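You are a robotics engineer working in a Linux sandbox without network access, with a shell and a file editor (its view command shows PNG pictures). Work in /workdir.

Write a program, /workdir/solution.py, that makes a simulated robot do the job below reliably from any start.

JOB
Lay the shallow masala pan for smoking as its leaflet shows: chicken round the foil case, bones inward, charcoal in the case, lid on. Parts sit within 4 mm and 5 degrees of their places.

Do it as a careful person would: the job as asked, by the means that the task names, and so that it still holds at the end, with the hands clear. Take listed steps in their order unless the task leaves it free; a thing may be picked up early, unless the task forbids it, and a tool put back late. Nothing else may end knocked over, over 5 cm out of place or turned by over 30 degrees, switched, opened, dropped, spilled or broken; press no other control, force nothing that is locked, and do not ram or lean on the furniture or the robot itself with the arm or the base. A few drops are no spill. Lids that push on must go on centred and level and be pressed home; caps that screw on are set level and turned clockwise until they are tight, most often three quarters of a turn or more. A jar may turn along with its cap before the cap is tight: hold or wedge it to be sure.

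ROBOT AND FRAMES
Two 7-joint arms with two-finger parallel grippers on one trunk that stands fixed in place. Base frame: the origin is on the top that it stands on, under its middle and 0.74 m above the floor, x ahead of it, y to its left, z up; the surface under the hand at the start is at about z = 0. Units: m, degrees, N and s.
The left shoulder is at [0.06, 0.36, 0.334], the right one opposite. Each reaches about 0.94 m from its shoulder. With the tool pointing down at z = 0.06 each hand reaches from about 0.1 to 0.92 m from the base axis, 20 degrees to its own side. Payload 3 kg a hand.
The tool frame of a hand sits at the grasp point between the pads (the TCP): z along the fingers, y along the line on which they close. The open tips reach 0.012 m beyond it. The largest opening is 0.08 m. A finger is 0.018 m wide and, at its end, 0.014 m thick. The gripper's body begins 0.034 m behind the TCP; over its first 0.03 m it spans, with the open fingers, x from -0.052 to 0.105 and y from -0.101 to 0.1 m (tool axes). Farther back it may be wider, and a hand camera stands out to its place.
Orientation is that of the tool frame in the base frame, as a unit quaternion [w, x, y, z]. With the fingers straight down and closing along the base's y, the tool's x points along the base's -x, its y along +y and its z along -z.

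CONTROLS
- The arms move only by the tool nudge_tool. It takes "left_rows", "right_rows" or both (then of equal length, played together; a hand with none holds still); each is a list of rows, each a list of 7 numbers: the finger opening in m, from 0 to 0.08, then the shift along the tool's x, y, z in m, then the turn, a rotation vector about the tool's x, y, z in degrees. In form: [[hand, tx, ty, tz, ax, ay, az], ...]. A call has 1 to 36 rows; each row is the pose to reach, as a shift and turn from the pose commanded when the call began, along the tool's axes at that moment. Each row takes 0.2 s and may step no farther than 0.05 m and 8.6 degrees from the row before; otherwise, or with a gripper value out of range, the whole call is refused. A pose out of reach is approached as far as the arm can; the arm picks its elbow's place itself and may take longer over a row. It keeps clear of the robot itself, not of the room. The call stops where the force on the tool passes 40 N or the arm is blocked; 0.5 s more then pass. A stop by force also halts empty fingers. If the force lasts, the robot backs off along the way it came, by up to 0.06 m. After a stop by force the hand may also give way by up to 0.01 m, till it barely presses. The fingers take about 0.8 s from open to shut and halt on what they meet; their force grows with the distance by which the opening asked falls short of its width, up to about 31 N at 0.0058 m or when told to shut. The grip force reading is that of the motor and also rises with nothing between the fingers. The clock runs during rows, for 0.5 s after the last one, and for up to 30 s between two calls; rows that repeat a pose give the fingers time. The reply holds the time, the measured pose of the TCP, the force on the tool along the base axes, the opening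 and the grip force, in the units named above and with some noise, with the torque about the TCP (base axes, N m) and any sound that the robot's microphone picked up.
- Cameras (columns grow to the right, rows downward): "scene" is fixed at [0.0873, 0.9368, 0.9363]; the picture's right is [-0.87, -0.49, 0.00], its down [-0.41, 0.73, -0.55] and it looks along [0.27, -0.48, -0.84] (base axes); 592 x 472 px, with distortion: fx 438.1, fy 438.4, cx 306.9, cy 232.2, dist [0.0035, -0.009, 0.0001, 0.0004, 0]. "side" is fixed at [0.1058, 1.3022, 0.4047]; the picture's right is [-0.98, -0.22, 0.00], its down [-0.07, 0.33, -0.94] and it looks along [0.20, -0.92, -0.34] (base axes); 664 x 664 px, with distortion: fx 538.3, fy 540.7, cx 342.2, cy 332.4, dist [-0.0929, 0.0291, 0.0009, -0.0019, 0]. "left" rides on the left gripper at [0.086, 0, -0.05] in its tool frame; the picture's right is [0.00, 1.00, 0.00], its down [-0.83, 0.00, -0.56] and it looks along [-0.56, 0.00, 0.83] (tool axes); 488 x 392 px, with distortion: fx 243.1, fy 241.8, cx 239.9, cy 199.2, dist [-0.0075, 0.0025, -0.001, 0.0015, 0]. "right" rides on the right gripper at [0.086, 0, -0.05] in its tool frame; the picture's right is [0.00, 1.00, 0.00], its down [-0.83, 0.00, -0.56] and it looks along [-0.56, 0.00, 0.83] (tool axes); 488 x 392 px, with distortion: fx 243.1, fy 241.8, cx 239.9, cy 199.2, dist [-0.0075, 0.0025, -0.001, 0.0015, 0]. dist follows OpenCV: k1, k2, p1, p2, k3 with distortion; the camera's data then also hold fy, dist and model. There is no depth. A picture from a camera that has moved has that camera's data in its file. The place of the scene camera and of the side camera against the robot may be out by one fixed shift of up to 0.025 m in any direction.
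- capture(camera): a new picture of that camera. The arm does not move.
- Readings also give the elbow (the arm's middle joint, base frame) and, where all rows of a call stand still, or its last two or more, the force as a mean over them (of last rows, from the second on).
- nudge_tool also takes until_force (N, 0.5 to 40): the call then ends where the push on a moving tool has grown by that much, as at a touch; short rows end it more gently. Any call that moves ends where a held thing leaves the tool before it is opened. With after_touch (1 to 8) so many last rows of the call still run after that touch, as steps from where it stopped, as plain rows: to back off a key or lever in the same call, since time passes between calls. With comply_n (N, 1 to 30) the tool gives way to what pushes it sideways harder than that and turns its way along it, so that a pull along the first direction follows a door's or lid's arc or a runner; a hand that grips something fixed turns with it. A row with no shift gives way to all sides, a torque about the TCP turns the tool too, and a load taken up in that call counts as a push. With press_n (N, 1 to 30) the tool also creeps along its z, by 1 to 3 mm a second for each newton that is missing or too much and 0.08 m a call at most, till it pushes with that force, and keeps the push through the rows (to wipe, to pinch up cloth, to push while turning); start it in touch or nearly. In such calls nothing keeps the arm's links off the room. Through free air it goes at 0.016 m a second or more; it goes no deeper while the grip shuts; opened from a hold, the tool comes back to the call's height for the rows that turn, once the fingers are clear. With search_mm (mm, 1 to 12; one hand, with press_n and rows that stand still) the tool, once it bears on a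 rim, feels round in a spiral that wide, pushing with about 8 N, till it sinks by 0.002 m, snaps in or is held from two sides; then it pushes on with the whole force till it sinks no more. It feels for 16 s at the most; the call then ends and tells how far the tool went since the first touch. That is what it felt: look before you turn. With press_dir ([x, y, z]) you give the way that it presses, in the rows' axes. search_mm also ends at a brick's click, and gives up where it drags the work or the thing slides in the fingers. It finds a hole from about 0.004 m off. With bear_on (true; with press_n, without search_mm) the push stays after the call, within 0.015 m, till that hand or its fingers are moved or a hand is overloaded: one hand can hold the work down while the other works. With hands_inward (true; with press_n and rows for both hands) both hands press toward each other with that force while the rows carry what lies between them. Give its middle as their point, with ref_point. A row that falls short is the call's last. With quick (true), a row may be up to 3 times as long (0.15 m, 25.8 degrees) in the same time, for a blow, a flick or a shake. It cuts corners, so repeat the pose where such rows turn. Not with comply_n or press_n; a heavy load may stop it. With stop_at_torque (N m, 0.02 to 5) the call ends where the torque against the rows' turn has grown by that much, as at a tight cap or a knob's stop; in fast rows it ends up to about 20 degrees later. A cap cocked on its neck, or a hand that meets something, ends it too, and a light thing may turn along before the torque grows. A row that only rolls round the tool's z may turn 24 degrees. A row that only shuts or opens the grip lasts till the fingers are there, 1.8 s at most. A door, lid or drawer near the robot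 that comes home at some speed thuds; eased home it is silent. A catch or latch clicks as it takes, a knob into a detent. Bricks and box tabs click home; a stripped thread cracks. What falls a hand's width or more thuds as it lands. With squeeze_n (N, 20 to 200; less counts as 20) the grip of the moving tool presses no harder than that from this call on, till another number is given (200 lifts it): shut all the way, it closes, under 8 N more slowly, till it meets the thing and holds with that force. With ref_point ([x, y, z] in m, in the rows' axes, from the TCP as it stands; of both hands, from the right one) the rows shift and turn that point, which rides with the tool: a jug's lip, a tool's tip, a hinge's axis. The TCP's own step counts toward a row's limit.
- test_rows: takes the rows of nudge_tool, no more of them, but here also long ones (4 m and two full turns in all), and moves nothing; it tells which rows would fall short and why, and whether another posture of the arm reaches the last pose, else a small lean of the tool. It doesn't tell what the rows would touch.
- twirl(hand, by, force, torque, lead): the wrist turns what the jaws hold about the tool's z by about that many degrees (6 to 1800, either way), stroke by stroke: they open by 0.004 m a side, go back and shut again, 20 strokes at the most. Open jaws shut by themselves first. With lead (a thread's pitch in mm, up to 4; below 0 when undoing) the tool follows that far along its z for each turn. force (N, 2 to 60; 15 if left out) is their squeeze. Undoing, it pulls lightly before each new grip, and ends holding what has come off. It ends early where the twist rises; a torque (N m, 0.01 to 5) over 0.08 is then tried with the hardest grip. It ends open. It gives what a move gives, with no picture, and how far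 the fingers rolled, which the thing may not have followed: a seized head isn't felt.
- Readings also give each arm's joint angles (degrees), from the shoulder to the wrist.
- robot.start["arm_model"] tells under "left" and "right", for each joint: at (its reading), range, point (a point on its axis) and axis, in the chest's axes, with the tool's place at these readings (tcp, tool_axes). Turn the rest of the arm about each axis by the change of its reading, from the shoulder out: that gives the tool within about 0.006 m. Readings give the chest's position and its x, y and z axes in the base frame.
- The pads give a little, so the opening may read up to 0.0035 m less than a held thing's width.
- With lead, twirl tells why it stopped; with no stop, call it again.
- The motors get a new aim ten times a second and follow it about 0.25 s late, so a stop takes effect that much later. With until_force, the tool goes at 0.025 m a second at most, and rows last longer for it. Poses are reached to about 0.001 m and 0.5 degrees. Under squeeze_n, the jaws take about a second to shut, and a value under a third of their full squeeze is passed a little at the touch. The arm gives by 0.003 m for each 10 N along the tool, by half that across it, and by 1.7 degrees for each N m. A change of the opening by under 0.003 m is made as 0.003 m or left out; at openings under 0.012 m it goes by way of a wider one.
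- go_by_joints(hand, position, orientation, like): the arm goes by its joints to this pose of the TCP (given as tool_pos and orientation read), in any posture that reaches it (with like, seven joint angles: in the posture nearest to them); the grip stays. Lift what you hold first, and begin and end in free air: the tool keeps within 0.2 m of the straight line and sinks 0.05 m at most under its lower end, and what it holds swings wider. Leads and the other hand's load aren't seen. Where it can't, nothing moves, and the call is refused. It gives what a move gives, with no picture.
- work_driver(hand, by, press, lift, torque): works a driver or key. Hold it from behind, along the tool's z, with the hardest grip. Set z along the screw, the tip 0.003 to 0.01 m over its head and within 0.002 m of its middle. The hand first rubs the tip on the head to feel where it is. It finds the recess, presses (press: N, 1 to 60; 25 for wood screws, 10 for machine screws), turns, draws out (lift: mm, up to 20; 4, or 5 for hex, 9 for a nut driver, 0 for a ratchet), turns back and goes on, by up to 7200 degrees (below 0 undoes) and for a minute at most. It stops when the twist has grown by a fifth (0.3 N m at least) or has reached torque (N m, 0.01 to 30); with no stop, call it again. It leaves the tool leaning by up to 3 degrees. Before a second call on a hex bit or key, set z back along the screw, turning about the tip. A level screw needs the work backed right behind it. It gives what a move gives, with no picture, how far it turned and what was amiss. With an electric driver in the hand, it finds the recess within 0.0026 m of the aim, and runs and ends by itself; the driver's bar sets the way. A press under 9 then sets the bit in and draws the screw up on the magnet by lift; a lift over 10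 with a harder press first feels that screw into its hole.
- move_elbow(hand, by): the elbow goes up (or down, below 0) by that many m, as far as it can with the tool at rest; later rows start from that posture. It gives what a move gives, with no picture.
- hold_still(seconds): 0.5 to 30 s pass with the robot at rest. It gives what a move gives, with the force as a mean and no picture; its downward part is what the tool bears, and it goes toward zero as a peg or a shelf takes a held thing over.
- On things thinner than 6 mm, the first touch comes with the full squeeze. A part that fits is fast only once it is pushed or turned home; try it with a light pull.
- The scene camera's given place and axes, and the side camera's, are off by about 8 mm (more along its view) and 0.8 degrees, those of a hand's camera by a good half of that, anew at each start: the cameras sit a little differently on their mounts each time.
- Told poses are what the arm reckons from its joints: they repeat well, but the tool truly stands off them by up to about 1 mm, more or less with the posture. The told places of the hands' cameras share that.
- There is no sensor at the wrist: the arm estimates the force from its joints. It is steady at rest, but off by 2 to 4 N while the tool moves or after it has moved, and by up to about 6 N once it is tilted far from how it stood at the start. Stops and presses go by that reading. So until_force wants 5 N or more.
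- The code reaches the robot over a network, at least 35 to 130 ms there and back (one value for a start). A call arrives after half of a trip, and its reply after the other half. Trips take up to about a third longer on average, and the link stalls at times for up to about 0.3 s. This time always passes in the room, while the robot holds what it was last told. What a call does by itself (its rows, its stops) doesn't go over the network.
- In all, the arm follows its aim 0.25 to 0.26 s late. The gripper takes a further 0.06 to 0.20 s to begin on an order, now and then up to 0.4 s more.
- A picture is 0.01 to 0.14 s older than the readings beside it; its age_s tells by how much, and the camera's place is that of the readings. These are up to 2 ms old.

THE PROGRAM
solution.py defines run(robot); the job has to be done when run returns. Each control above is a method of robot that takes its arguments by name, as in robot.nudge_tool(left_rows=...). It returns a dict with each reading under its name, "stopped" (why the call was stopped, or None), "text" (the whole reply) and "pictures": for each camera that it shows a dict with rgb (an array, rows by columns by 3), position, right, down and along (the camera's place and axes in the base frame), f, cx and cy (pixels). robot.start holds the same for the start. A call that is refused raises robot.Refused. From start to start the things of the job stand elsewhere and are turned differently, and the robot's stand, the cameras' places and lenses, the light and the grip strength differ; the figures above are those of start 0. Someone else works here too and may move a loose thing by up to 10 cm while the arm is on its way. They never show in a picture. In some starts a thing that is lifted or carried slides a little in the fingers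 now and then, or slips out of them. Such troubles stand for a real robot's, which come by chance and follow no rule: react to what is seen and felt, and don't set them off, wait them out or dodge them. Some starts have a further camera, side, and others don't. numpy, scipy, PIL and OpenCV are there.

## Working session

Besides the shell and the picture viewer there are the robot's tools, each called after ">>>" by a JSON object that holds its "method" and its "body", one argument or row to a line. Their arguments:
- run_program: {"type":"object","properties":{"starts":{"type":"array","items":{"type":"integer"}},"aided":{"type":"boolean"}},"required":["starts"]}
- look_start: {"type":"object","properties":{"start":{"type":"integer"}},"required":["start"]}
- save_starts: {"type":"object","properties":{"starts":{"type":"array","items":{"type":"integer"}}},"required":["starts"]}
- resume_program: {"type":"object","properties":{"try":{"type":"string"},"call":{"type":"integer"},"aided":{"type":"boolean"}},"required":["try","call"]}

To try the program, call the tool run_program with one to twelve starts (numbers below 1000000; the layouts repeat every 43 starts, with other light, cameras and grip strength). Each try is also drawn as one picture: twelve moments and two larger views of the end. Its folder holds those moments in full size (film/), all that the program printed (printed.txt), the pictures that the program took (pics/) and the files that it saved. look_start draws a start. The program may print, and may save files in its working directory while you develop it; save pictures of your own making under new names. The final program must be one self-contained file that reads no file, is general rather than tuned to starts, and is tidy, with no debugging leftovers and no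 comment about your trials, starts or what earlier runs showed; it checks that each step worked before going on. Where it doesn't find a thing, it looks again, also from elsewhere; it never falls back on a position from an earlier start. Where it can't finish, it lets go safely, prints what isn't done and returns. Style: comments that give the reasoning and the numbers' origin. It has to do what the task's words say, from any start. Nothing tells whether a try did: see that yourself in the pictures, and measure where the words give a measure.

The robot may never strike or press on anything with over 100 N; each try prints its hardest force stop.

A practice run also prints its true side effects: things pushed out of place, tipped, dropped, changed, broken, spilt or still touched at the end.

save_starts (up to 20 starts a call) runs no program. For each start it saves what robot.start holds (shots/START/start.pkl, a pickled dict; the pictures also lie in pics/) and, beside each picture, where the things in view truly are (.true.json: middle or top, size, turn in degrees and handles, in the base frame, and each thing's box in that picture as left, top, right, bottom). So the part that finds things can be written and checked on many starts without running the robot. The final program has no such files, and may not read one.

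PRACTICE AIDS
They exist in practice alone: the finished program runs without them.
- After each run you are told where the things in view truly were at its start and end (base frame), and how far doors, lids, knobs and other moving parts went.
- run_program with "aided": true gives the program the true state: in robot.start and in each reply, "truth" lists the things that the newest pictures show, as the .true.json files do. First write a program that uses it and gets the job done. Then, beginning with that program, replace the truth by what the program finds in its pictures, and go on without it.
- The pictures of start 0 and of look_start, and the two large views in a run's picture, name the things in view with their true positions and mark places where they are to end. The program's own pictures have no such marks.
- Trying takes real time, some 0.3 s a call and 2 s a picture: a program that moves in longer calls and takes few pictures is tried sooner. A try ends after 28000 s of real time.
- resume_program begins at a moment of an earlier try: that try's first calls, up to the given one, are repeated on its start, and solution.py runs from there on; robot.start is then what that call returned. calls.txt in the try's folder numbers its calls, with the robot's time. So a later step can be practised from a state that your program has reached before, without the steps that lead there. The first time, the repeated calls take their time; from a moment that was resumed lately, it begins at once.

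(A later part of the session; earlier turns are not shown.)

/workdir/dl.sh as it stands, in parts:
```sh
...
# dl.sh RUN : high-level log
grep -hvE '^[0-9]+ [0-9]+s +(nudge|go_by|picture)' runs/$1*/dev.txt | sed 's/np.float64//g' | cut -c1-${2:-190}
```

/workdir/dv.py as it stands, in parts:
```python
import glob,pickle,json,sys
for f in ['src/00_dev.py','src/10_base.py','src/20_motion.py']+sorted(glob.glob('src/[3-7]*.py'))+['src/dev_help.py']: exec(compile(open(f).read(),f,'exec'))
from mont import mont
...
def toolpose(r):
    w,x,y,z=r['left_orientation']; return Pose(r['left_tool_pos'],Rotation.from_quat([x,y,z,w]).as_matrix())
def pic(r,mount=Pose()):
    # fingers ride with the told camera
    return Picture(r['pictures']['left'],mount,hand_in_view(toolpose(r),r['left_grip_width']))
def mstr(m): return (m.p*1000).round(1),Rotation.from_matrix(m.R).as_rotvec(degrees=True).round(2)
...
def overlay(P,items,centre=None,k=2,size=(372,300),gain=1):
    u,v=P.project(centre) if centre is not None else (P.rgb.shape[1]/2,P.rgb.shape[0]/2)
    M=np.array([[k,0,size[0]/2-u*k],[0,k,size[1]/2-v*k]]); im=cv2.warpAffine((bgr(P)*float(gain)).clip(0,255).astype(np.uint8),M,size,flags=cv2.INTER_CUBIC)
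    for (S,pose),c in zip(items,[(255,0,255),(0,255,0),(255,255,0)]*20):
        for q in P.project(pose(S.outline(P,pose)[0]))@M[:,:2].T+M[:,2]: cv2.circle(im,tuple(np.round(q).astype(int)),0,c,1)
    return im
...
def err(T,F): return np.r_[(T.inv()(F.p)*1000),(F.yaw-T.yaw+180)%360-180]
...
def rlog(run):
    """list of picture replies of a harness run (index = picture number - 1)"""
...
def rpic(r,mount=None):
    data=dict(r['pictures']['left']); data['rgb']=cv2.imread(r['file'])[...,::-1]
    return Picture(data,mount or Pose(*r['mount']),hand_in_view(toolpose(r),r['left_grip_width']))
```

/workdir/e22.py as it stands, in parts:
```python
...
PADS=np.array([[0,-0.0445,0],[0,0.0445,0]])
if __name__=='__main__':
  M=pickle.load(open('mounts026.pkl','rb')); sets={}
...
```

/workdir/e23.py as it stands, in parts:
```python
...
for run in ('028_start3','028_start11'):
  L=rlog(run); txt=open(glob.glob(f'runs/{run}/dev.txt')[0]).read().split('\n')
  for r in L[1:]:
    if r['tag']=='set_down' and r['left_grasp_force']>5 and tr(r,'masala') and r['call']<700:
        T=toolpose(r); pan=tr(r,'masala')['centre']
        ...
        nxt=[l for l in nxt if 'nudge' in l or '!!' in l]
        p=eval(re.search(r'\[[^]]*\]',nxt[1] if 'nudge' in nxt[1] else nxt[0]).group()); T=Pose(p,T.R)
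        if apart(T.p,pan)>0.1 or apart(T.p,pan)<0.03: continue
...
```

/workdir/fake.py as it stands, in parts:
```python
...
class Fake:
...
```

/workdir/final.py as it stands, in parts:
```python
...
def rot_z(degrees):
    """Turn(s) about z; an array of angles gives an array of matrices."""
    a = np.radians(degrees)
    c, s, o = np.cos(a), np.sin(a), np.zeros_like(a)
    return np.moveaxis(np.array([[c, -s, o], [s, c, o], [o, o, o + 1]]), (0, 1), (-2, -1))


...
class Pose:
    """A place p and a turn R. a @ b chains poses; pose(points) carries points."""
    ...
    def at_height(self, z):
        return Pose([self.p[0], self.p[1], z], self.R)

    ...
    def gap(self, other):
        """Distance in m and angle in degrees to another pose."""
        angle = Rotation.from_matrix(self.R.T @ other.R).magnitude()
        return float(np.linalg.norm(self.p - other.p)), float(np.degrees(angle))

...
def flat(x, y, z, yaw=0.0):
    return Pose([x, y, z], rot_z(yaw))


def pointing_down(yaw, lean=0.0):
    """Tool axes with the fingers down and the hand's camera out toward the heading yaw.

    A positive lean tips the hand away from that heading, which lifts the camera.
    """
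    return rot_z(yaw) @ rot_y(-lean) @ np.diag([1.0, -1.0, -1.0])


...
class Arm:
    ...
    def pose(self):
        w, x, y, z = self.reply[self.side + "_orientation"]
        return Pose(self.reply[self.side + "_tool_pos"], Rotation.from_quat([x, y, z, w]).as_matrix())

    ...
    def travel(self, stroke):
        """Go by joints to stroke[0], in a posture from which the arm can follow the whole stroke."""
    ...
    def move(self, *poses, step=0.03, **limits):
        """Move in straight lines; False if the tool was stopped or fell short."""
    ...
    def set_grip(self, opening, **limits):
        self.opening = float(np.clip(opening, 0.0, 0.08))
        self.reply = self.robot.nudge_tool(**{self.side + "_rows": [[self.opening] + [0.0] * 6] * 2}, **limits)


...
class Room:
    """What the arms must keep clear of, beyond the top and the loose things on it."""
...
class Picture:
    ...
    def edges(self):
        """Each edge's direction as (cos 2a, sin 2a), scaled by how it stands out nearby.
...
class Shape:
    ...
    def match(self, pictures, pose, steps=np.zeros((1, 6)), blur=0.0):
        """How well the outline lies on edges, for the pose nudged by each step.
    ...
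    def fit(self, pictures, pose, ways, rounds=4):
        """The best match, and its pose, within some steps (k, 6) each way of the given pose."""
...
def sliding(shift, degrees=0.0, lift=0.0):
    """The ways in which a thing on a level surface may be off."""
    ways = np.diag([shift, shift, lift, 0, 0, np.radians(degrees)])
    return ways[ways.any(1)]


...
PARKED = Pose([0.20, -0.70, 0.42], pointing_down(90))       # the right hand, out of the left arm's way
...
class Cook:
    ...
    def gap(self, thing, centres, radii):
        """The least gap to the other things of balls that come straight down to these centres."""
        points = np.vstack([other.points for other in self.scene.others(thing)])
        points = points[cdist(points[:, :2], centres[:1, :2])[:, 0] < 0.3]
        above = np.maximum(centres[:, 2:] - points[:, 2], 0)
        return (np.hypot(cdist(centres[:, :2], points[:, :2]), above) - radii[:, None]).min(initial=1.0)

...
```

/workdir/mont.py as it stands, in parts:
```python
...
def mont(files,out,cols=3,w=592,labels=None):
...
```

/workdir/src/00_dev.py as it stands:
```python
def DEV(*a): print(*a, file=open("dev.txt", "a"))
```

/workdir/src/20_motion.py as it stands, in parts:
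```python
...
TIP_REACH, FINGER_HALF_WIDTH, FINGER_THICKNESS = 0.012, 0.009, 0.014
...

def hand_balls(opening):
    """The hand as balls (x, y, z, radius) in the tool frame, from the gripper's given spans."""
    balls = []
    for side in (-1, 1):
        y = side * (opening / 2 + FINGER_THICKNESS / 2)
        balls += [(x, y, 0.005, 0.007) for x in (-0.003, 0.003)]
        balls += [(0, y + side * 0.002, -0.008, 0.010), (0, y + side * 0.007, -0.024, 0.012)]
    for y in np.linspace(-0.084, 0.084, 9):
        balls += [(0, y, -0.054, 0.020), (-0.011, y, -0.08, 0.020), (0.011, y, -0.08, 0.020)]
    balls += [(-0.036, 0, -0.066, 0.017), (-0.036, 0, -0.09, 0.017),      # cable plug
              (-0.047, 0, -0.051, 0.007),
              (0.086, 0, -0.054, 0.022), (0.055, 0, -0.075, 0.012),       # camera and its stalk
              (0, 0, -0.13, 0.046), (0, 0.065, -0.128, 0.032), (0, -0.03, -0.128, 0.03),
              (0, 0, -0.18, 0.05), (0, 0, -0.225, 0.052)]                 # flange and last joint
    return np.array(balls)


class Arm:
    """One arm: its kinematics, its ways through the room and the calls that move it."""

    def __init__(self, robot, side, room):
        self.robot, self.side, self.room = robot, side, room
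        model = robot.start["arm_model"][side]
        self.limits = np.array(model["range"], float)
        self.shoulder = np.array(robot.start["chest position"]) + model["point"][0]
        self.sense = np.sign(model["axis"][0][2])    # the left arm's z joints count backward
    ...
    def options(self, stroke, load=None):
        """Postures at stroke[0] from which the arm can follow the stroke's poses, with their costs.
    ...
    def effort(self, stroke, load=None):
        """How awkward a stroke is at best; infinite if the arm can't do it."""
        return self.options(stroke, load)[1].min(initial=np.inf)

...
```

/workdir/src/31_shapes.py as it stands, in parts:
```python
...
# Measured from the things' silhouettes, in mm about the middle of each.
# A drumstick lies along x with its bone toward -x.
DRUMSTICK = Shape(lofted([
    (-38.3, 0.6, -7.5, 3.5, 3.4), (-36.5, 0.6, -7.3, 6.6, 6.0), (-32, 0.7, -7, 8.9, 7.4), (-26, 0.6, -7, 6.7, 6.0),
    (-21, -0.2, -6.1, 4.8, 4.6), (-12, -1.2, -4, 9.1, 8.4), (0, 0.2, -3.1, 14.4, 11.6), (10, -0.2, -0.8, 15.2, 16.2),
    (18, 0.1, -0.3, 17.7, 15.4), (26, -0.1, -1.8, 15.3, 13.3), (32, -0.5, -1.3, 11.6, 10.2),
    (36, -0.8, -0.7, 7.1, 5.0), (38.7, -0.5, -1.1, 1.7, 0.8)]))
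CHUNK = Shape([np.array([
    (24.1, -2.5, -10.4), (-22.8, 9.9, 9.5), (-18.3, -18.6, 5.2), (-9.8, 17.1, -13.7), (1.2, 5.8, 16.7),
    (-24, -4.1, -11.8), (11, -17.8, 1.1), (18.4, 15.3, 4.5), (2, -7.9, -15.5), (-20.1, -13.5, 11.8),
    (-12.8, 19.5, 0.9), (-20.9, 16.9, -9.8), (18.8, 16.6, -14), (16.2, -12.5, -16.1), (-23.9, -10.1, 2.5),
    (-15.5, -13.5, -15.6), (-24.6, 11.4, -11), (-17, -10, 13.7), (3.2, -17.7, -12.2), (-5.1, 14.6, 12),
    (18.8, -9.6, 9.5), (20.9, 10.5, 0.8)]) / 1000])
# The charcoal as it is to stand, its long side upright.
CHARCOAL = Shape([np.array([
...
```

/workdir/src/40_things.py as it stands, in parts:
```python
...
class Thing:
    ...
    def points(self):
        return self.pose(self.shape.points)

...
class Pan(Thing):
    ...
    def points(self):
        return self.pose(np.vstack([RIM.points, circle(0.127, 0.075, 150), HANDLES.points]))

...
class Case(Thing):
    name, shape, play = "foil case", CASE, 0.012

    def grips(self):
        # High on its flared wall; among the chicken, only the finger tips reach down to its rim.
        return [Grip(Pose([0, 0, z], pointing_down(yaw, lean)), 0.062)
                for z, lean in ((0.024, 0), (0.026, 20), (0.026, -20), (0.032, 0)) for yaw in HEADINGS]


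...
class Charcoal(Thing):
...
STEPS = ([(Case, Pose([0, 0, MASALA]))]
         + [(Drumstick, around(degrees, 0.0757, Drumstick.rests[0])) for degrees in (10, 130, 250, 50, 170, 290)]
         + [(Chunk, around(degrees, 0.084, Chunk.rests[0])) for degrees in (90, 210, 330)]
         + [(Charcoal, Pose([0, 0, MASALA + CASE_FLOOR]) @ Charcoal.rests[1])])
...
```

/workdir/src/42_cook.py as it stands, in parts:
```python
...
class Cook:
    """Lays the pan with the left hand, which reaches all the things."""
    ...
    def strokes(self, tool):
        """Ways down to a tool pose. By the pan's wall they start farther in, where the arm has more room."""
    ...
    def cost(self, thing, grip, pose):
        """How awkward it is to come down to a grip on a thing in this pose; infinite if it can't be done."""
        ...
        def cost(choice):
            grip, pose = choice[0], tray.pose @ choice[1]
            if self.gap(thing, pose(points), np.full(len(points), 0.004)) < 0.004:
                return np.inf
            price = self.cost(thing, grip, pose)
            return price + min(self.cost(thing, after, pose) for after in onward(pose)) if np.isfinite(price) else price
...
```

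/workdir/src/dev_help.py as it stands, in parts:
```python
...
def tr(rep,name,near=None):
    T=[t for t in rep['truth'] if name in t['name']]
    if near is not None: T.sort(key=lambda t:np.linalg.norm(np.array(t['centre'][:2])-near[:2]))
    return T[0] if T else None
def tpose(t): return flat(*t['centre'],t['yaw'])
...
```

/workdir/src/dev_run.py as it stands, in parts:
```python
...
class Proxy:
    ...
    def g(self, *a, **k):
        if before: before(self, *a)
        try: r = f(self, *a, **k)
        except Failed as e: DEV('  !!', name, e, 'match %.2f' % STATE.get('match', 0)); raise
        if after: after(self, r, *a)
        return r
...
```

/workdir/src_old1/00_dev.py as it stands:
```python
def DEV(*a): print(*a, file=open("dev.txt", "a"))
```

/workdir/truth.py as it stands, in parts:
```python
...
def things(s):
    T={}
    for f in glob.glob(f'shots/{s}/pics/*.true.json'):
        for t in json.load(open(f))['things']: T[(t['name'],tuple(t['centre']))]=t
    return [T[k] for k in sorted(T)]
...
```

```bash
cd /workdir && cat > holds.py <<'E'
from dv import *
import re,sys
def cycles(run):
  L=rlog(run); txt=open(glob.glob(f'runs/{run}/dev.txt')[0]).read().replace('np.float64','').split('\n')
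  seen={}
  for l in txt:
    m=re.match(r'(\d+) \S+ +see ([a-z ]+) \[(.*?)\] \[(.*?)\] yaw (\S+)',l)
    if m: seen[int(m[1])]=(m[2],flat(*map(float,m[4].split()),float(m[5])),float(m[3].split(',')[0]))
  for k in range(3,len(L)-3):
    if [r['tag'] for r in L[k-2:k+4]]==['take']*3+['set_down']*3 and L[k+1]['left_grasp_force']>5 and L[k+2]['left_grasp_force']<5 and L[k]['call'] in seen and L[k+3]['call'] in seen:
        name=seen[L[k]['call']][0]; key={'foil case':'case','chunk':'thigh'}.get(name,name)
        rel=[l for l in txt if l.startswith('%d '%(L[k+1]['call']+3)) and 'nudge' in l]
        G=toolpose(L[k]); Rl=Pose(eval(re.search(r'\[[^]]*\]',rel[0]).group()),toolpose(L[k+1]).R)
        lv=lambda T:flat(*T.p,T.yaw)
        t=lambda r,T:tpose(tr(r,key,T.p))
        yield dict(name=name,call=L[k]['call'],k=k,L=L,G=G,R=Rl,lean=np.degrees(np.arcsin(G.R[2,0])),
           tb=err(lv(G),t(L[k-1],G)),ts=err(lv(G),t(L[k],G)),to=err(lv(toolpose(L[k+1])),t(L[k+1],toolpose(L[k+1]))),ta=err(lv(Rl),t(L[k+3],Rl)),
           sh=err(lv(G),seen[L[k-2]['call']][1]),sb=err(lv(G),seen[L[k-1]['call']][1]),ss=err(lv(G),seen[L[k]['call']][1]),sa=err(lv(Rl),seen[L[k+3]['call']][1]),tilt=tr(L[k+1],key,toolpose(L[k+1]).p)['tilt'],w=L[k]['left_grip_width'])
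if __name__=='__main__':
  C=[c for pat in sys.argv[1:] for d in sorted(glob.glob(f'runs/{pat}*')) for c in cycles(d[5:])]
  for name in ('drumstick','chunk','foil case','charcoal'):
    S=[c for c in C if c['name']==name and (c['lean']>30 and c['lean']<45 or name in('foil case',) or name=='charcoal' and c['lean']<5)]
    if not S: continue
    print(name,len(S),'tilts',[c['tilt'] for c in S][:30])
    for key,lab in (('tb','true before'),('ts','true shut'),('to','true over'),('ta','true after'),('sh','seen hover'),('sb','seen low'),('ss','seen shut'),('sa','seen after')):
        A=np.array([c[key] for c in S]); print('  %-12s'%lab,A.mean(0).round(1),'+-',A.std(0).round(1))
    for a,b in (('ta','tb'),('ta','sh'),('ta','sb'),('ta','ss'),('sa','sb'),('ta','sa')):
        A=np.array([c[a]-c[b] for c in S]); print('  %s-%s'%(a,b),A.mean(0).round(1),'+-',A.std(0).round(1))
E
python3 holds.py 028
```

```text
drumstick 12 tilts [0, 2, 0, 1, 1, 0, 0, 0, 0, 0, 0, 0]
  true before  [-2.4 -0.3 -2.6  0.3] +- [0.7 0.5 0.4 0.3]
  true shut    [-2.5  0.2 -2.6  0.3] +- [0.7 0.3 0.4 0.8]
  true over    [-2.4 -0.5 -2.2  1.1] +- [0.9 0.5 0.4 1.4]
  true after   [-2.2 -0.3 -2.6  1.3] +- [0.8 0.5 0.4 1.3]
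  seen hover   [-2.1 -0.2 -2.1  0. ] +- [0.6 0.5 0.4 0.2]
  seen low     [-1.7 -0.3 -2.1  0.1] +- [0.4 0.4 0.4 0.2]
  seen shut    [-1.3  0.7 -2.1  1.1] +- [0.7 0.4 0.4 0.8]
  seen after   [-1.9 -0.3 -2.1  1.1] +- [0.8 0.3 0.4 1.2]
  ta-tb [ 0.2 -0.   0.   0.9] +- [0.5 0.7 0.3 1.2]
  ta-sh [-0.2 -0.1 -0.5  1.2] +- [0.6 0.8 0.3 1.3]
  ta-sb [-0.6 -0.  -0.5  1.2] +- [0.7 0.7 0.3 1.3]
  ta-ss [-1.  -1.  -0.5  0.2] +- [0.4 0.8 0.3 0.9]
  sa-sb [-0.2 -0.   0.   1.1] +- [0.6 0.6 0.3 1.1]
  ta-sa [-0.3  0.  -0.5  0.1] +- [0.6 0.3 0.  0.5]
chunk 8 tilts [0, 0, 0, 1, 0, 0, 0, 0]
  true before  [ 5.2  0.1 -5.   0.9] +- [0.4 0.6 0.4 0.5]
  true shut    [ 5.3  0.3 -5.   0.9] +- [0.5 0.4 0.4 0.7]
  true over    [ 5.6  0.1 -4.8  1. ] +- [0.5 0.3 0.4 0.7]
  true after   [ 5.5  0.1 -4.9  1. ] +- [0.5 0.3 0.5 0.7]
  seen hover   [ 5.5  0.3 -4.9 -0. ] +- [0.2 0.4 0.4 0.8]
  seen low     [ 5.9  0.3 -4.9  0.2] +- [0.2 0.3 0.4 0.3]
  seen shut    [ 7.1 -0.6 -4.9 -0.7] +- [0.3 0.5 0.4 1.1]
  seen after   [ 6.1  0.5 -4.8 -0.1] +- [0.4 0.4 0.5 1. ]
  ta-tb [0.3 0.  0.1 0.2] +- [0.6 0.7 0.4 0.4]
  ta-sh [-0.  -0.2 -0.   1. ] +- [0.4 0.6 0.4 0.8]
  ta-sb [-0.4 -0.2 -0.   0.9] +- [0.5 0.5 0.4 0.6]
  ta-ss [-1.5  0.7 -0.   1.7] +- [0.5 0.6 0.4 0.8]
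  sa-sb [ 0.2  0.1  0.1 -0.3] +- [0.5 0.4 0.4 1. ]
  ta-sa [-0.6 -0.3 -0.1  1.1] +- [0.4 0.6 0.  1. ]
foil case 3 tilts [0, 0, 0]
  true before  [  -0.5    0.3  -11.2 -127. ] +- [ 1.3  0.7  0.5 42.6]
  true shut    [  -0.8   -0.1  -11.2 -127. ] +- [ 1.7  0.3  0.5 42.6]
  true over    [  -0.8    0.2  -11.4 -127. ] +- [ 1.1  0.2  0.8 42.7]
  true after   [  -0.5    0.1  -11.5 -127. ] +- [ 1.5  0.2  0.4 42.7]
  seen hover   [  0.1   0.4 -26.2  75. ] +- [  0.9   0.5   0.5 148.4]
  seen low     [  0.5   0.4 -26.2  75. ] +- [  0.9   0.6   0.5 148.4]
  seen shut    [  0.8  -0.1 -26.2  75. ] +- [  1.    0.5   0.5 148.4]
  seen after   [  1.2   0.1 -26.5  75.1] +- [  1.4   0.1   0.4 148.3]
  ta-tb [ 0.  -0.2 -0.3  0. ] +- [0.3 0.8 0.3 0.1]
  ta-sh [  -0.5   -0.4   14.7 -202. ] +- [  1.    0.6   0.3 191.1]
  ta-sb [  -0.9   -0.4   14.7 -202. ] +- [  1.1   0.7   0.3 191.1]
  ta-ss [  -1.3    0.2   14.7 -202. ] +- [  1.    0.4   0.3 191.1]
  sa-sb [ 0.7 -0.3 -0.3  0.1] +- [1.  0.5 0.3 0.1]
  ta-sa [  -1.6   -0.1   15.  -202.1] +- [  0.1   0.3   0.  191. ]
charcoal 1 tilts [89]
  true before  [-2.   0.1 -6.9 -1.6] +- [0. 0. 0. 0.]
  true shut    [-2.9 -0.4 -6.9  1.4] +- [0. 0. 0. 0.]
  true over    [-2.7  0.2 -6.8  0.5] +- [0. 0. 0. 0.]
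  true after   [-2.  -0.1 -6.9  0.5] +- [0. 0. 0. 0.]
  seen hover   [-0.6  0.6 -6.8 -1.2] +- [0. 0. 0. 0.]
  seen low     [-0.6  0.9 -6.8  0.2] +- [0. 0. 0. 0.]
  seen shut    [-0.6  1.2 -6.8 -5.7] +- [0. 0. 0. 0.]
  seen after   [-1.1 -0.1 -6.8  3.2] +- [0. 0. 0. 0.]
  ta-tb [-0.  -0.3  0.   2.1] +- [0. 0. 0. 0.]
  ta-sh [-1.4 -0.7 -0.1  1.7] +- [0. 0. 0. 0.]
  ta-sb [-1.4 -1.1 -0.1  0.3] +- [0. 0. 0. 0.]
  ta-ss [-1.4 -1.3 -0.1  6.2] +- [0. 0. 0. 0.]
  sa-sb [-0.5 -1.   0.   3. ] +- [0. 0. 0. 0.]
  ta-sa [-0.9 -0.1 -0.1 -2.7] +- [0. 0. 0. 0.]
```

```bash
cd /workdir && cat > x_probe.py <<'E'

def run(robot):
    out=open('dev.txt','w')
    room=Room(robot); arm=room.arms['left']; room.arms['right'].travel([PARKED]); arm.set_grip(0.04)
    def pan():
        r=robot.capture(camera='scene'); return np.array([t for t in r['truth'] if 'masala' in t['name']][0]['centre'])*[1,1,0]
    P=pan()
    def probe(tag,tool,low):
        top=tool.at_height(0.125)
        try:
            arm.travel([top,tool.at_height(0.05)]) if arm.aim.gap(top)[1]>25 else arm.move(arm.aim.at_height(0.125),top)
        except Setback as e: print(tag,e,file=out); return
        arm.move(tool.at_height(0.085))
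        ok=arm.move(tool.at_height(low),step=0.002,until_force=5)
        print(tag,ok,'z %.4f h_low %.1f'%(arm.pose.p[2],(0.075-arm.pose.p[2])*1000),arm.reply['left_ft_force'],file=out,flush=True)
        arm.move(arm.aim.at_height(0.125))
    yaw=-60
    for lean in (0,20,35,45,55):
        for yc in (0.055,0.08,0.092):
            # the rim crosses the body's lower edge at this y
            tool=Pose(P+rot_z(yaw)@[0.034*np.sin(np.radians(lean))+0.012*np.cos(np.radians(lean))*(lean>0),0.122-yc,0],pointing_down(yaw,lean))
            probe('body lean %d y %.3f'%(lean,yc),tool,0.03)
        print(pan(),file=out)
    P=pan()
    for d in (0.04,0.05,0.06,0.07,0.08,0.09,0.10,0.11):
        probe('plug lean 40 d %.3f'%d,Pose(P+rot_z(yaw)@[0.123+d,0,0],pointing_down(yaw,40)),0.03)
    print(pan(),file=out)
E
cat final.py x_probe.py > solution.py
```

```text
(no output)
```

>>> {"method": "run_program", "body": {
  "starts": [11],
  "aided": true
}}

```text
start 11: the program ran to its end; ended at 185 s after 110 calls; force stops 2, the hardest at 40 N; side effects: none; picture: runs/029_start11/film.png
truly, at the start (base frame, m): shallow masala pan middle [0.3, 0.464, 0.038], turned -1.0 degrees; marinated drumstick middle [0.263, 0.807, 0.019], turned -8.0 degrees; marinated drumstick middle [0.259, 0.739, 0.019], turned -8.0 degrees; marinated thigh chunk middle [0.253, 0.671, 0.02], turned -8.0 degrees; marinated drumstick middle [0.361, 0.8, 0.019], turned -4.0 degrees; marinated drumstick middle [0.356, 0.732, 0.019], turned -4.0 degrees; marinated thigh chunk middle [0.351, 0.664, 0.02], turned -4.0 degrees; marinated drumstick middle [0.459, 0.793, 0.019], turned 0.0 degrees; marinated drumstick middle [0.454, 0.725, 0.019], turned 0.0 degrees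; marinated thigh chunk middle [0.449, 0.657, 0.02], turned 0.0 degrees; pleated foil case middle [0.556, 0.354, 0.015], turned 68.0 degrees; charcoal chunk middle [0.659, 0.229, 0.012], turned 151.0 degrees; domed pan lid middle [0.249, 0.154, 0.029], turned 163.0 degrees; green tikka cube middle [0.446, -0.055, 0.026], turned -83.0 degrees; orange tikka cube middle [0.378, -0.055, 0.026], turned -97.0 degrees; green tikka cube middle [0.446, -0.125, 0.026], turned -97.0 degrees
truly, at the end (base frame, m): shallow masala pan middle [0.3, 0.465, 0.038], turned -1.0 degrees; marinated drumstick middle [0.263, 0.807, 0.019], turned -8.0 degrees; marinated drumstick middle [0.259, 0.739, 0.019], turned -8.0 degrees; marinated thigh chunk middle [0.253, 0.671, 0.02], turned -8.0 degrees; marinated drumstick middle [0.361, 0.8, 0.019], turned -4.0 degrees; marinated drumstick middle [0.356, 0.732, 0.019], turned -4.0 degrees; marinated thigh chunk middle [0.351, 0.664, 0.02], turned -4.0 degrees; marinated drumstick middle [0.459, 0.793, 0.019], turned 0.0 degrees; marinated drumstick middle [0.454, 0.725, 0.019], turned 0.0 degrees; marinated thigh chunk middle [0.449, 0.657, 0.02], turned 0.0 degrees; pleated foil case middle [0.556, 0.354, 0.015], turned 68.0 degrees; charcoal chunk middle [0.659, 0.229, 0.012], turned 151.0 degrees; domed pan lid middle [0.249, 0.154, 0.029], turned 163.0 degrees; green tikka cube middle [0.446, -0.055, 0.026], turned -83.0 degrees; orange tikka cube middle [0.378, -0.055, 0.026], turned -97.0 degrees; paneer cube middle [0.311, -0.055, 0.022], turned -97.0 degrees
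```

```bash
cd /workdir && cat runs/029*/dev.txt
```

```text
body lean 0 y 0.055 False z 0.0403 h_low 34.7 [0.1, 0.6, 2.3]
body lean 0 y 0.080 False z 0.0406 h_low 34.4 [0.3, 0.3, 1.2]
body lean 0 y 0.092 False z 0.0407 h_low 34.3 [0.3, 0.7, 0.9]
[0.3   0.464 0.   ]
body lean 20 y 0.055 False z 0.0477 h_low 27.3 [-3.9, -1.3, 7.8]
body lean 20 y 0.080 False z 0.0470 h_low 28.0 [0.0, 0.7, 0.5]
body lean 20 y 0.092 False z 0.0474 h_low 27.6 [-0.9, 1.5, 2.0]
[0.3   0.464 0.   ]
body lean 35 y 0.055 False z 0.0553 h_low 19.7 [-0.1, 0.3, 1.2]
body lean 35 y 0.080 False z 0.0551 h_low 19.9 [-5.5, -2.1, 12.8]
body lean 35 y 0.092 False z 0.0552 h_low 19.8 [-5.3, -1.4, 9.1]
[0.3   0.465 0.   ]
body lean 45 y 0.055 False z 0.0617 h_low 13.3 [-0.6, 1.7, 2.6]
body lean 45 y 0.080 False z 0.0616 h_low 13.4 [-0.7, 0.1, 0.5]
body lean 45 y 0.092 False z 0.0604 h_low 14.6 [-1.3, 0.6, 5.6]
[0.301 0.465 0.   ]
body lean 55 y 0.055 False z 0.0687 h_low 6.3 [-0.4, 0.0, 1.2]
body lean 55 y 0.080 False z 0.0683 h_low 6.7 [-0.5, -0.6, 1.8]
body lean 55 y 0.092 False z 0.0675 h_low 7.5 [-2.1, -0.8, 2.3]
[0.301 0.465 0.   ]
plug lean 40 d 0.040 False z 0.0541 h_low 20.9 [-0.5, -0.7, 0.8]
plug lean 40 d 0.050 False z 0.0616 h_low 13.4 [-0.5, 1.0, 1.2]
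plug lean 40 d 0.060 False z 0.0713 h_low 3.7 [-0.6, 0.4, 2.2]
plug lean 40 d 0.070 False z 0.0715 h_low 3.5 [0.3, -0.3, 1.4]
plug lean 40 d 0.080 False z 0.0602 h_low 14.8 [0.6, -0.6, 2.3]
plug lean 40 d 0.090 False z 0.0489 h_low 26.1 [-0.6, 0.5, 2.0]
plug lean 40 d 0.100 True z 0.0303 h_low 44.7 [-1.0, -0.8, 1.7]
plug lean 40 d 0.110 True z 0.0303 h_low 44.7 [-0.9, 1.1, 0.7]
[0.3   0.465 0.   ]
```

```bash
cd /workdir && python3 - <<'E'
s=open('src/20_motion.py').read()
i=s.index('def hand_balls'); j=s.index('class Arm')
s=s[:i]+'''def hand_balls(opening):
    """The hand as balls (x, y, z, radius) in the tool frame, from its given spans and from feeling its edges."""
    balls = []
    for side in (-1, 1):
        y = side * (opening / 2 + FINGER_THICKNESS / 2)
        balls += [(x, y, 0.005, 0.007) for x in (-0.003, 0.003)]
        balls += [(0, y + side * 0.001, -0.008, 0.009), (0, y + side * 0.005, -0.024, 0.011)]
    balls += [(x, y, -0.042, 0.0075) for x in (-0.0124, 0.0124) for y in np.linspace(-0.0905, 0.0905, 13)]
    balls += [(0, y, -0.072, 0.029) for y in np.linspace(-0.074, 0.074, 7)]
    balls += [(-0.036, 0, -0.066, 0.017), (-0.036, 0, -0.09, 0.017),      # cable plug
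              (-0.047, 0, -0.051, 0.007),
              (0.086, 0, -0.054, 0.022), (0.055, 0, -0.075, 0.012),       # camera and its stalk
              (0, 0, -0.13, 0.046), (0, 0.065, -0.128, 0.032), (0, -0.03, -0.128, 0.03),
              (0, 0, -0.18, 0.05), (0, 0, -0.225, 0.052)]                 # flange and last joint
    return np.array(balls)


'''+s[j:]
open('src/20_motion.py','w').write(s)
E
cat > d9.py <<'E'
from dv import *
pan=Pan(); pan.pose=Pose()
laid=[]
for K,p in STEPS[:-1]:
    t=K(); t.pose=p; laid.append(t)
def gap(points,c,r):
    above=np.maximum(c[:,2:]-points[:,2],0); return (np.hypot(cdist(c[:,:2],points[:,:2]),above)-r[:,None]).min()*1000
for idx,w in ((4,0.039),(2,0.039),(7,0.044)):
  t=laid[idx]; nb=np.vstack([o.points for o in laid[1:] if o is not t]); print(t.name,idx,w)
  for x,z,lean in ([(0.002,0.002,35),(0.002,0.002,40),(0,0.003,40),(-0.002,0.003,40),(0,0.004,42),(0,0.005,45)] if idx<7 else [(-0.006,0.005,35.5),(-0.006,0.005,40),(-0.008,0.005,40),(-0.006,0.005,42),(-0.006,0.005,45)]):
    T=t.pose@Pose([x,0,z],pointing_down(0,lean)); B=hand_balls(w); c=T(B[:,:3]); r=B[:,3]
    print('  ',x,z,lean,'fingers-nb %.1f  body-nb %.1f body-case %.1f plug-case %.1f rim %.1f tip z %.1f'%(gap(nb,c[:8],r[:8]),gap(nb,c[8:],r[8:]),gap(laid[0].points,c[8:41],r[8:41]),gap(laid[0].points,c[41:],r[41:]),gap(pan.points,c,r),((c[:8,2]-r[:8]).min()-0.008)*1000))
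E
python3 d9.py
```

```text
drumstick 4 0.039
   0.002 0.002 35 fingers-nb -0.6  body-nb 10.9 body-case 12.9 plug-case 14.5 rim 1.8 tip z 4.7
   0.002 0.002 40 fingers-nb -2.5  body-nb 8.7 body-case 9.1 plug-case 12.6 rim 3.9 tip z 4.7
   0 0.003 40 fingers-nb -2.5  body-nb 9.7 body-case 8.9 plug-case 14.8 rim 4.9 tip z 5.7
   -0.002 0.003 40 fingers-nb -2.9  body-nb 9.7 body-case 8.1 plug-case 16.5 rim 6.0 tip z 5.7
   0 0.004 42 fingers-nb -2.3  body-nb 9.5 body-case 8.3 plug-case 14.8 rim 5.6 tip z 6.8
   0 0.005 45 fingers-nb -2.3  body-nb 8.7 body-case 7.0 plug-case 14.6 rim 6.8 tip z 7.8
drumstick 2 0.039
   0.002 0.002 35 fingers-nb 0.1  body-nb 8.5 body-case 13.0 plug-case 14.5 rim 1.8 tip z 4.7
   0.002 0.002 40 fingers-nb -1.0  body-nb 6.1 body-case 9.2 plug-case 12.6 rim 3.9 tip z 4.7
   0 0.003 40 fingers-nb -0.8  body-nb 7.6 body-case 9.0 plug-case 14.8 rim 4.9 tip z 5.7
   -0.002 0.003 40 fingers-nb -1.0  body-nb 8.5 body-case 8.3 plug-case 16.5 rim 6.0 tip z 5.7
   0 0.004 42 fingers-nb -0.6  body-nb 7.7 body-case 8.4 plug-case 14.8 rim 5.6 tip z 6.8
   0 0.005 45 fingers-nb -0.4  body-nb 7.5 body-case 7.1 plug-case 14.5 rim 6.7 tip z 7.8
chunk 7 0.044
   -0.006 0.005 35.5 fingers-nb 6.2  body-nb 18.5 body-case 15.7 plug-case 16.1 rim 1.8 tip z 8.3
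   -0.006 0.005 40 fingers-nb 5.9  body-nb 15.6 body-case 12.2 plug-case 14.6 rim 3.6 tip z 8.3
   -0.008 0.005 40 fingers-nb 5.1  body-nb 14.5 body-case 11.4 plug-case 16.1 rim 4.8 tip z 8.3
   -0.006 0.005 42 fingers-nb 5.8  body-nb 14.1 body-case 10.7 plug-case 13.8 rim 4.4 tip z 8.4
   -0.006 0.005 45 fingers-nb 5.5  body-nb 11.8 body-case 8.4 plug-case 12.8 rim 5.5 tip z 8.4
```

```bash
cd /workdir && cat truth.py fake.py | head -60; cat > d11.py <<'E'
from dv import *
from truth import things
from fake import Fake
for s in range(43):
    T=things(s); g=lambda k:[t for t in T if k in t['name']]
    f=lambda k:(np.round(g(k)[0]['centre'][:2],2).tolist(),round(g(k)[0]['yaw'])) if g(k) else None
    print(s,f('masala'),f('tray'),f('lid')[0] if f('lid') else None,f('case')[0] if f('case') else None,f('charcoal')[0] if f('charcoal') else None,len(g('marinated')))
E
python3 d11.py
```

```text
import pickle,json,glob,sys
import numpy as np
def things(s):
    T={}
    for f in glob.glob(f'shots/{s}/pics/*.true.json'):
        for t in json.load(open(f))['things']: T[(t['name'],tuple(t['centre']))]=t
    return [T[k] for k in sorted(T)]
if __name__=='__main__':
  for s in list(range(46))+[86,87]:
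    T=things(s); d=pickle.load(open(f'shots/{s}/start.pkl','rb'))
    o=f'{s:2d} '
    for n in ['pan','lid','case','charcoal','leaflet']:
        t=[t for t in T if (t['name'].endswith(n) or t['name'].startswith(n))]
        o+=f' {n}:'+(f"{t[0]['centre'][0]:.3f},{t[0]['centre'][1]:.3f},{t[0]['yaw']:4.0f}" if t else '------')
    c=[t for t in T if 'marin' in t['name']]
    m=np.mean([t['centre'] for t in c],0)
    o+=f" tray {m[0]:.3f},{m[1]:.3f},{np.mean([t['yaw'] for t in c]):3.0f} n{len(c)} R{d['right_tool_pos'][:2]} {len(d['pictures'])}"
    print(o)
  print({(t['name'],tuple(t['size'])) for s in range(43) for t in things(s)})
import pickle,json,glob,numpy as np
class Fake:
    class Refused(Exception): pass
    def __init__(s,n): s.start=pickle.load(open(f'shots/{n}/start.pkl','rb'))
0 ([0.34, 0.46], 0) None [0.24, 0.16] [0.56, 0.35] [0.45, 0.03] 9
1 ([0.3, 0.46], -1) None [0.3, 0.18] [0.49, 0.12] [0.51, 0.34] 9
2 ([0.32, 0.46], 3) None [0.33, 0.18] [0.6, 0.37] [0.54, 0.22] 9
3 ([0.34, 0.45], -3) None [0.22, 0.14] [0.52, 0.17] [0.4, 0.23] 9
4 ([0.34, 0.53], -5) None [0.25, 0.23] [0.51, 0.22] [0.59, 0.44] 9
5 ([0.32, 0.45], 3) None [0.32, 0.16] [0.6, 0.24] [0.56, 0.36] 9
6 ([0.31, 0.5], 5) None [0.26, 0.18] [0.68, 0.27] [0.5, 0.15] 9
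7 ([0.33, 0.45], -178) None [0.32, 0.16] [0.57, 0.29] [0.57, 0.17] 9
8 ([0.33, 0.46], 0) None [0.29, 0.16] [0.57, 0.28] [0.46, 0.28] 9
9 ([0.34, 0.46], -1) None [0.24, 0.16] [0.56, 0.3] [0.44, 0.26] 9
10 ([0.33, 0.46], -2) None [0.25, 0.16] [0.59, 0.3] [0.54, 0.14] 9
11 ([0.3, 0.46], -1) None [0.25, 0.15] [0.56, 0.35] [0.66, 0.23] 9
12 ([0.34, 0.44], 0) ([0.32, 0.73], -101) [0.27, 0.14] [0.58, 0.35] [0.53, 0.18] 9
13 ([0.32, 0.46], -3) None [0.27, 0.16] [0.51, 0.27] [0.56, 0.34] 9
14 ([0.33, 0.46], -3) None [0.38, 0.14] [0.65, 0.23] [0.62, 0.32] 9
15 ([0.3, 0.45], -3) ([0.29, 0.73], -82) [0.2, 0.14] [0.46, 0.2] [0.46, 0.02] 9
16 ([0.34, 0.46], 0) None [0.25, 0.17] [0.64, 0.26] [0.59, 0.34] 9
17 ([0.32, 0.42], 1) ([0.28, 0.73], -75) [0.24, 0.14] [0.53, 0.23] [0.44, 0.09] 9
18 ([0.35, 0.45], 0) None [0.34, 0.16] [0.62, 0.38] [0.59, 0.25] 9
19 ([0.3, 0.46], 1) None [0.36, 0.16] [0.59, 0.35] [0.62, 0.23] 9
20 ([0.33, 0.46], 2) ([0.35, 0.74], -85) [0.21, 0.16] [0.55, 0.15] [0.46, 0.23] 9
21 ([0.33, 0.45], -2) ([0.32, 0.76], -89) [0.22, 0.17] [0.5, 0.2] [0.43, 0.13] 9
22 ([0.32, 0.45], -1) None [0.29, 0.15] [0.53, 0.11] [0.55, 0.36] 9
23 ([0.34, 0.45], 0) ([0.3, 0.71], -91) [0.31, 0.16] [0.59, 0.13] [0.59, 0.29] 9
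24 ([0.32, 0.46], 1) ([0.26, 0.75], -88) [0.3, 0.16] [0.59, 0.28] [0.51, 0.19] 9
25 ([0.33, 0.45], 0) None [0.29, 0.17] [0.57, 0.32] [0.46, 0.12] 9
26 ([0.34, 0.45], 0) None [0.25, 0.14] [0.61, 0.24] [0.58, 0.14] 9
27 ([0.31, 0.45], 4) ([0.32, 0.75], -90) [0.23, 0.16] [0.49, 0.24] [0.64, 0.3] 9
28 ([0.33, 0.46], -1) None [0.25, 0.14] [0.66, 0.25] [0.47, 0.3] 9
29 ([0.33, 0.06], -2) ([0.35, 0.36], -92) [0.35, -0.25] [0.6, -0.29] [0.64, -0.12] 9
30 ([0.33, 0.43], 8) None [0.27, 0.14] [0.62, 0.24] [0.45, 0.09] 9
31 ([0.32, 0.5], -3) None [0.33, 0.21] [0.59, 0.33] [0.54, 0.19] 9
32 ([0.34, 0.06], -1) ([0.33, 0.34], -90) [0.34, -0.23] [0.64, -0.05] [0.52, -0.27] 9
33 ([0.32, 0.54], 0) None [0.31, 0.24] [0.57, 0.34] [0.58, 0.49] 9
34 ([0.34, 0.45], 0) None [0.24, 0.14] [0.61, 0.33] [0.57, 0.13] 9
35 ([0.33, 0.45], 174) None [0.31, 0.15] [0.51, 0.26] [0.62, 0.3] 9
36 ([0.34, 0.46], -2) None [0.24, 0.15] [0.48, 0.17] [0.59, 0.34] 9
37 ([0.34, 0.45], 0) ([0.31, 0.74], -80) [0.31, 0.16] [0.52, 0.14] [0.59, 0.22] 9
38 ([0.32, 0.5], -3) None [0.28, 0.18] [0.52, 0.22] [0.55, 0.38] 9
39 ([0.33, 0.44], 4) None [0.21, 0.14] [0.52, 0.24] [0.43, 0.1] 9
40 ([0.34, 0.46], -2) ([0.26, 0.73], -91) [0.25, 0.15] [0.6, 0.19] [0.63, 0.1] 9
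41 ([0.33, 0.44], 1) None [0.3, 0.16] [0.56, 0.32] [0.5, 0.13] 9
42 ([0.32, 0.45], 1) None [0.25, 0.16] [0.53, 0.18] [0.6, 0.32] 9
```

```bash
cd /workdir && cat > d11.py <<'E'
from dv import *
from truth import things
from fake import Fake
def cook(s,pan=None):
    c=Cook(Fake(s)); R=c.room.arms['right']; q,cost=R.options([PARKED]); R.reply=dict(R.reply); R.reply['right_joint angles']=q[cost.argmin()]
    T=things(s); g=lambda k:[t for t in T if k in t['name']]; S=c.scene
    p=g('masala')[0]; S.pan.pose=flat(*(pan or p['centre'][:2]),0,(p['yaw']+90)%180-90)
    c.room.leaflets=[flat(0.53,p['centre'][1]+0.19,0)]
    for th,t in zip(S.chicken,g('drumstick')+g('thigh')): th.pose=tpose(t)
    m=np.mean([t.pose.p for t in S.chicken],0); S.tray.pose=flat(m[0],m[1],0,S.chicken[0].pose.yaw)
    S.lid.pose=tpose(g('lid')[0]).at_height(0); S.case.pose=tpose(g('case')[0]).at_height(0); S.charcoal.pose=flat(*g('charcoal')[0]['centre'][:2],0,g('charcoal')[0]['yaw'])@Charcoal.rests[0]
    return c
if __name__=='__main__':
 for s,pan in ((1,None),(18,None),(17,None),(33,None),(29,None),(1,[0.24,0.42])):
  c=cook(s,pan); print(s,c.scene.pan.pose.p)
  for lean in (35,42,45):
    print('  ',lean,[int(min(999,min(c.arm.effort(st) for st in c.strokes(c.scene.pan.pose@p@Pose([-0.004,0,0.004],pointing_down(0,lean)))))) for K,p in STEPS[1:-1]],
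      'tray',[int(min(999,c.arm.effort(c.strokes(t.pose@Pose([-0.004,0,0.004],pointing_down(0,lean)))[0]))) for t in c.scene.chicken])
E
python3 d11.py
```

```text
1 [0.303 0.458 0.   ]
   35 [121, 167, 82, 108, 65, 136, 16, 75, 30] tray [5, 11, 4, 7, 4, 5, 46, 6, 6]
   42 [999, 141, 30, 118, 12, 160, 11, 20, 20] tray [5, 8, 4, 8, 9, 4, 29, 6, 6]
   45 [999, 92, 14, 126, 12, 111, 9, 10, 17] tray [4, 7, 4, 14, 11, 4, 27, 6, 5]
18 [0.346 0.453 0.   ]
   35 [49, 69, 16, 17, 11, 84, 30, 10, 9] tray [11, 5, 8, 4, 5, 4, 44, 7, 6]
   42 [174, 36, 15, 60, 10, 110, 29, 9, 18] tray [8, 5, 7, 4, 5, 7, 28, 6, 6]
   45 [999, 23, 11, 59, 9, 104, 35, 9, 15] tray [7, 4, 12, 4, 6, 12, 38, 7, 5]
17 [0.319 0.419 0.   ]
   35 [120, 122, 99, 77, 48, 76, 46, 65, 31] tray [11, 32, 6, 6, 5, 6, 16, 10, 6]
   42 [999, 57, 47, 51, 11, 89, 55, 10, 34] tray [8, 30, 9, 7, 3, 5, 10, 16, 5]
   45 [999, 41, 28, 53, 10, 99, 65, 10, 33] tray [7, 35, 12, 6, 4, 5, 9, 13, 5]
33 [0.321 0.535 0.   ]
   35 [19, 68, 11, 21, 12, 28, 16, 10, 11] tray [5, 3, 5, 3, 4, 3, 10, 12, 8]
   42 [31, 64, 9, 103, 10, 31, 11, 8, 8] tray [5, 3, 5, 3, 4, 4, 8, 8, 9]
   45 [54, 48, 8, 143, 10, 40, 9, 7, 8] tray [4, 4, 5, 4, 5, 4, 7, 7, 12]
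29 [0.333 0.059 0.   ]
   35 [14, 4, 10, 6, 5, 6, 6, 6, 5] tray [999, 999, 999, 123, 50, 14, 999, 999, 19]
   42 [12, 4, 7, 6, 5, 5, 6, 7, 8] tray [999, 999, 999, 170, 999, 145, 999, 999, 116]
   45 [12, 4, 13, 8, 4, 6, 5, 8, 41] tray [999, 999, 999, 999, 999, 999, 999, 999, 160]
1 [0.24 0.42 0.  ]
   35 [999, 999, 999, 999, 999, 81, 999, 999, 999] tray [5, 11, 4, 7, 4, 5, 46, 6, 6]
   42 [999, 999, 999, 999, 159, 106, 999, 999, 999] tray [5, 8, 4, 8, 9, 4, 29, 6, 6]
   45 [999, 999, 999, 999, 130, 120, 999, 999, 999] tray [4, 7, 4, 14, 11, 4, 27, 6, 5]
```

```bash
cd /workdir && cat > e20.py <<'E'
from dv import *
L=rlog('028_start3')
ks=[k for k in range(1,len(L)) if 'inspect/look' in L[k]['tag']][:2]; print(ks)
ims=[]
for k in ks:
    P=rpic(L[k]); c=np.array(tr(L[k],'masala')['centre'])
    ims.append(overlay(P,[],c*[1,1,0.6],k=2.6,size=(800,760),gain=1.3))
    for t in L[k]['truth']:
        if 'marin' in t['name']:
            S=DRUMSTICK if 'drum' in t['name'] else CHUNK; T=tpose(t).at_height(0.0235 if S is DRUMSTICK else 0.0241)
            m,F=S.fit([P],T,sliding(0.004,6)); print(k,t['name'][10:14],t['yaw'],round(m,2),err(T,F).round(1))
mont(ims,'v/a.png',2,800,labels=ks)
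E
python3 e20.py
```

```text
[100, 101]
100 drum 6.0 0.78 [0.5 0.8 0.  1. ]
100 drum 47.0 0.83 [ 2.  -0.   0.  -1.3]
100 thig -31.0 0.64 [-1.1 -0.5  0.   1.1]
100 drum 127.0 0.63 [-2.1  0.8  0.   0.3]
100 drum 167.0 0.8 [ 0.6  0.8  0.  -0.3]
100 thig 90.0 0.67 [ 2.7 -0.   0.  -9.7]
100 drum -112.0 0.86 [1.4 0.4 0.  1.4]
100 drum -74.0 0.8 [1.6 0.1 0.  1.2]
100 thig -151.0 1.01 [ 1.4  0.6  0.  -0.6]
101 drum 6.0 0.82 [0.1 0.6 0.  1.7]
101 drum 47.0 0.78 [0.3 1.  0.  0.9]
101 thig -31.0 0.7 [ 2.2 -0.9  0.   0. ]
101 drum 127.0 0.6 [ 0.9  0.4  0.  -1.1]
101 drum 167.0 0.79 [1.3 1.7 0.  0.7]
101 thig 90.0 0.74 [ 0.5 -0.2  0.   1.2]
101 drum -112.0 1.01 [0.4 1.3 0.  1.4]
101 drum -74.0 0.85 [ 0.4 -0.2  0.   0.7]
101 thig -151.0 1.01 [0.6 0.8 0.  1.2]
```

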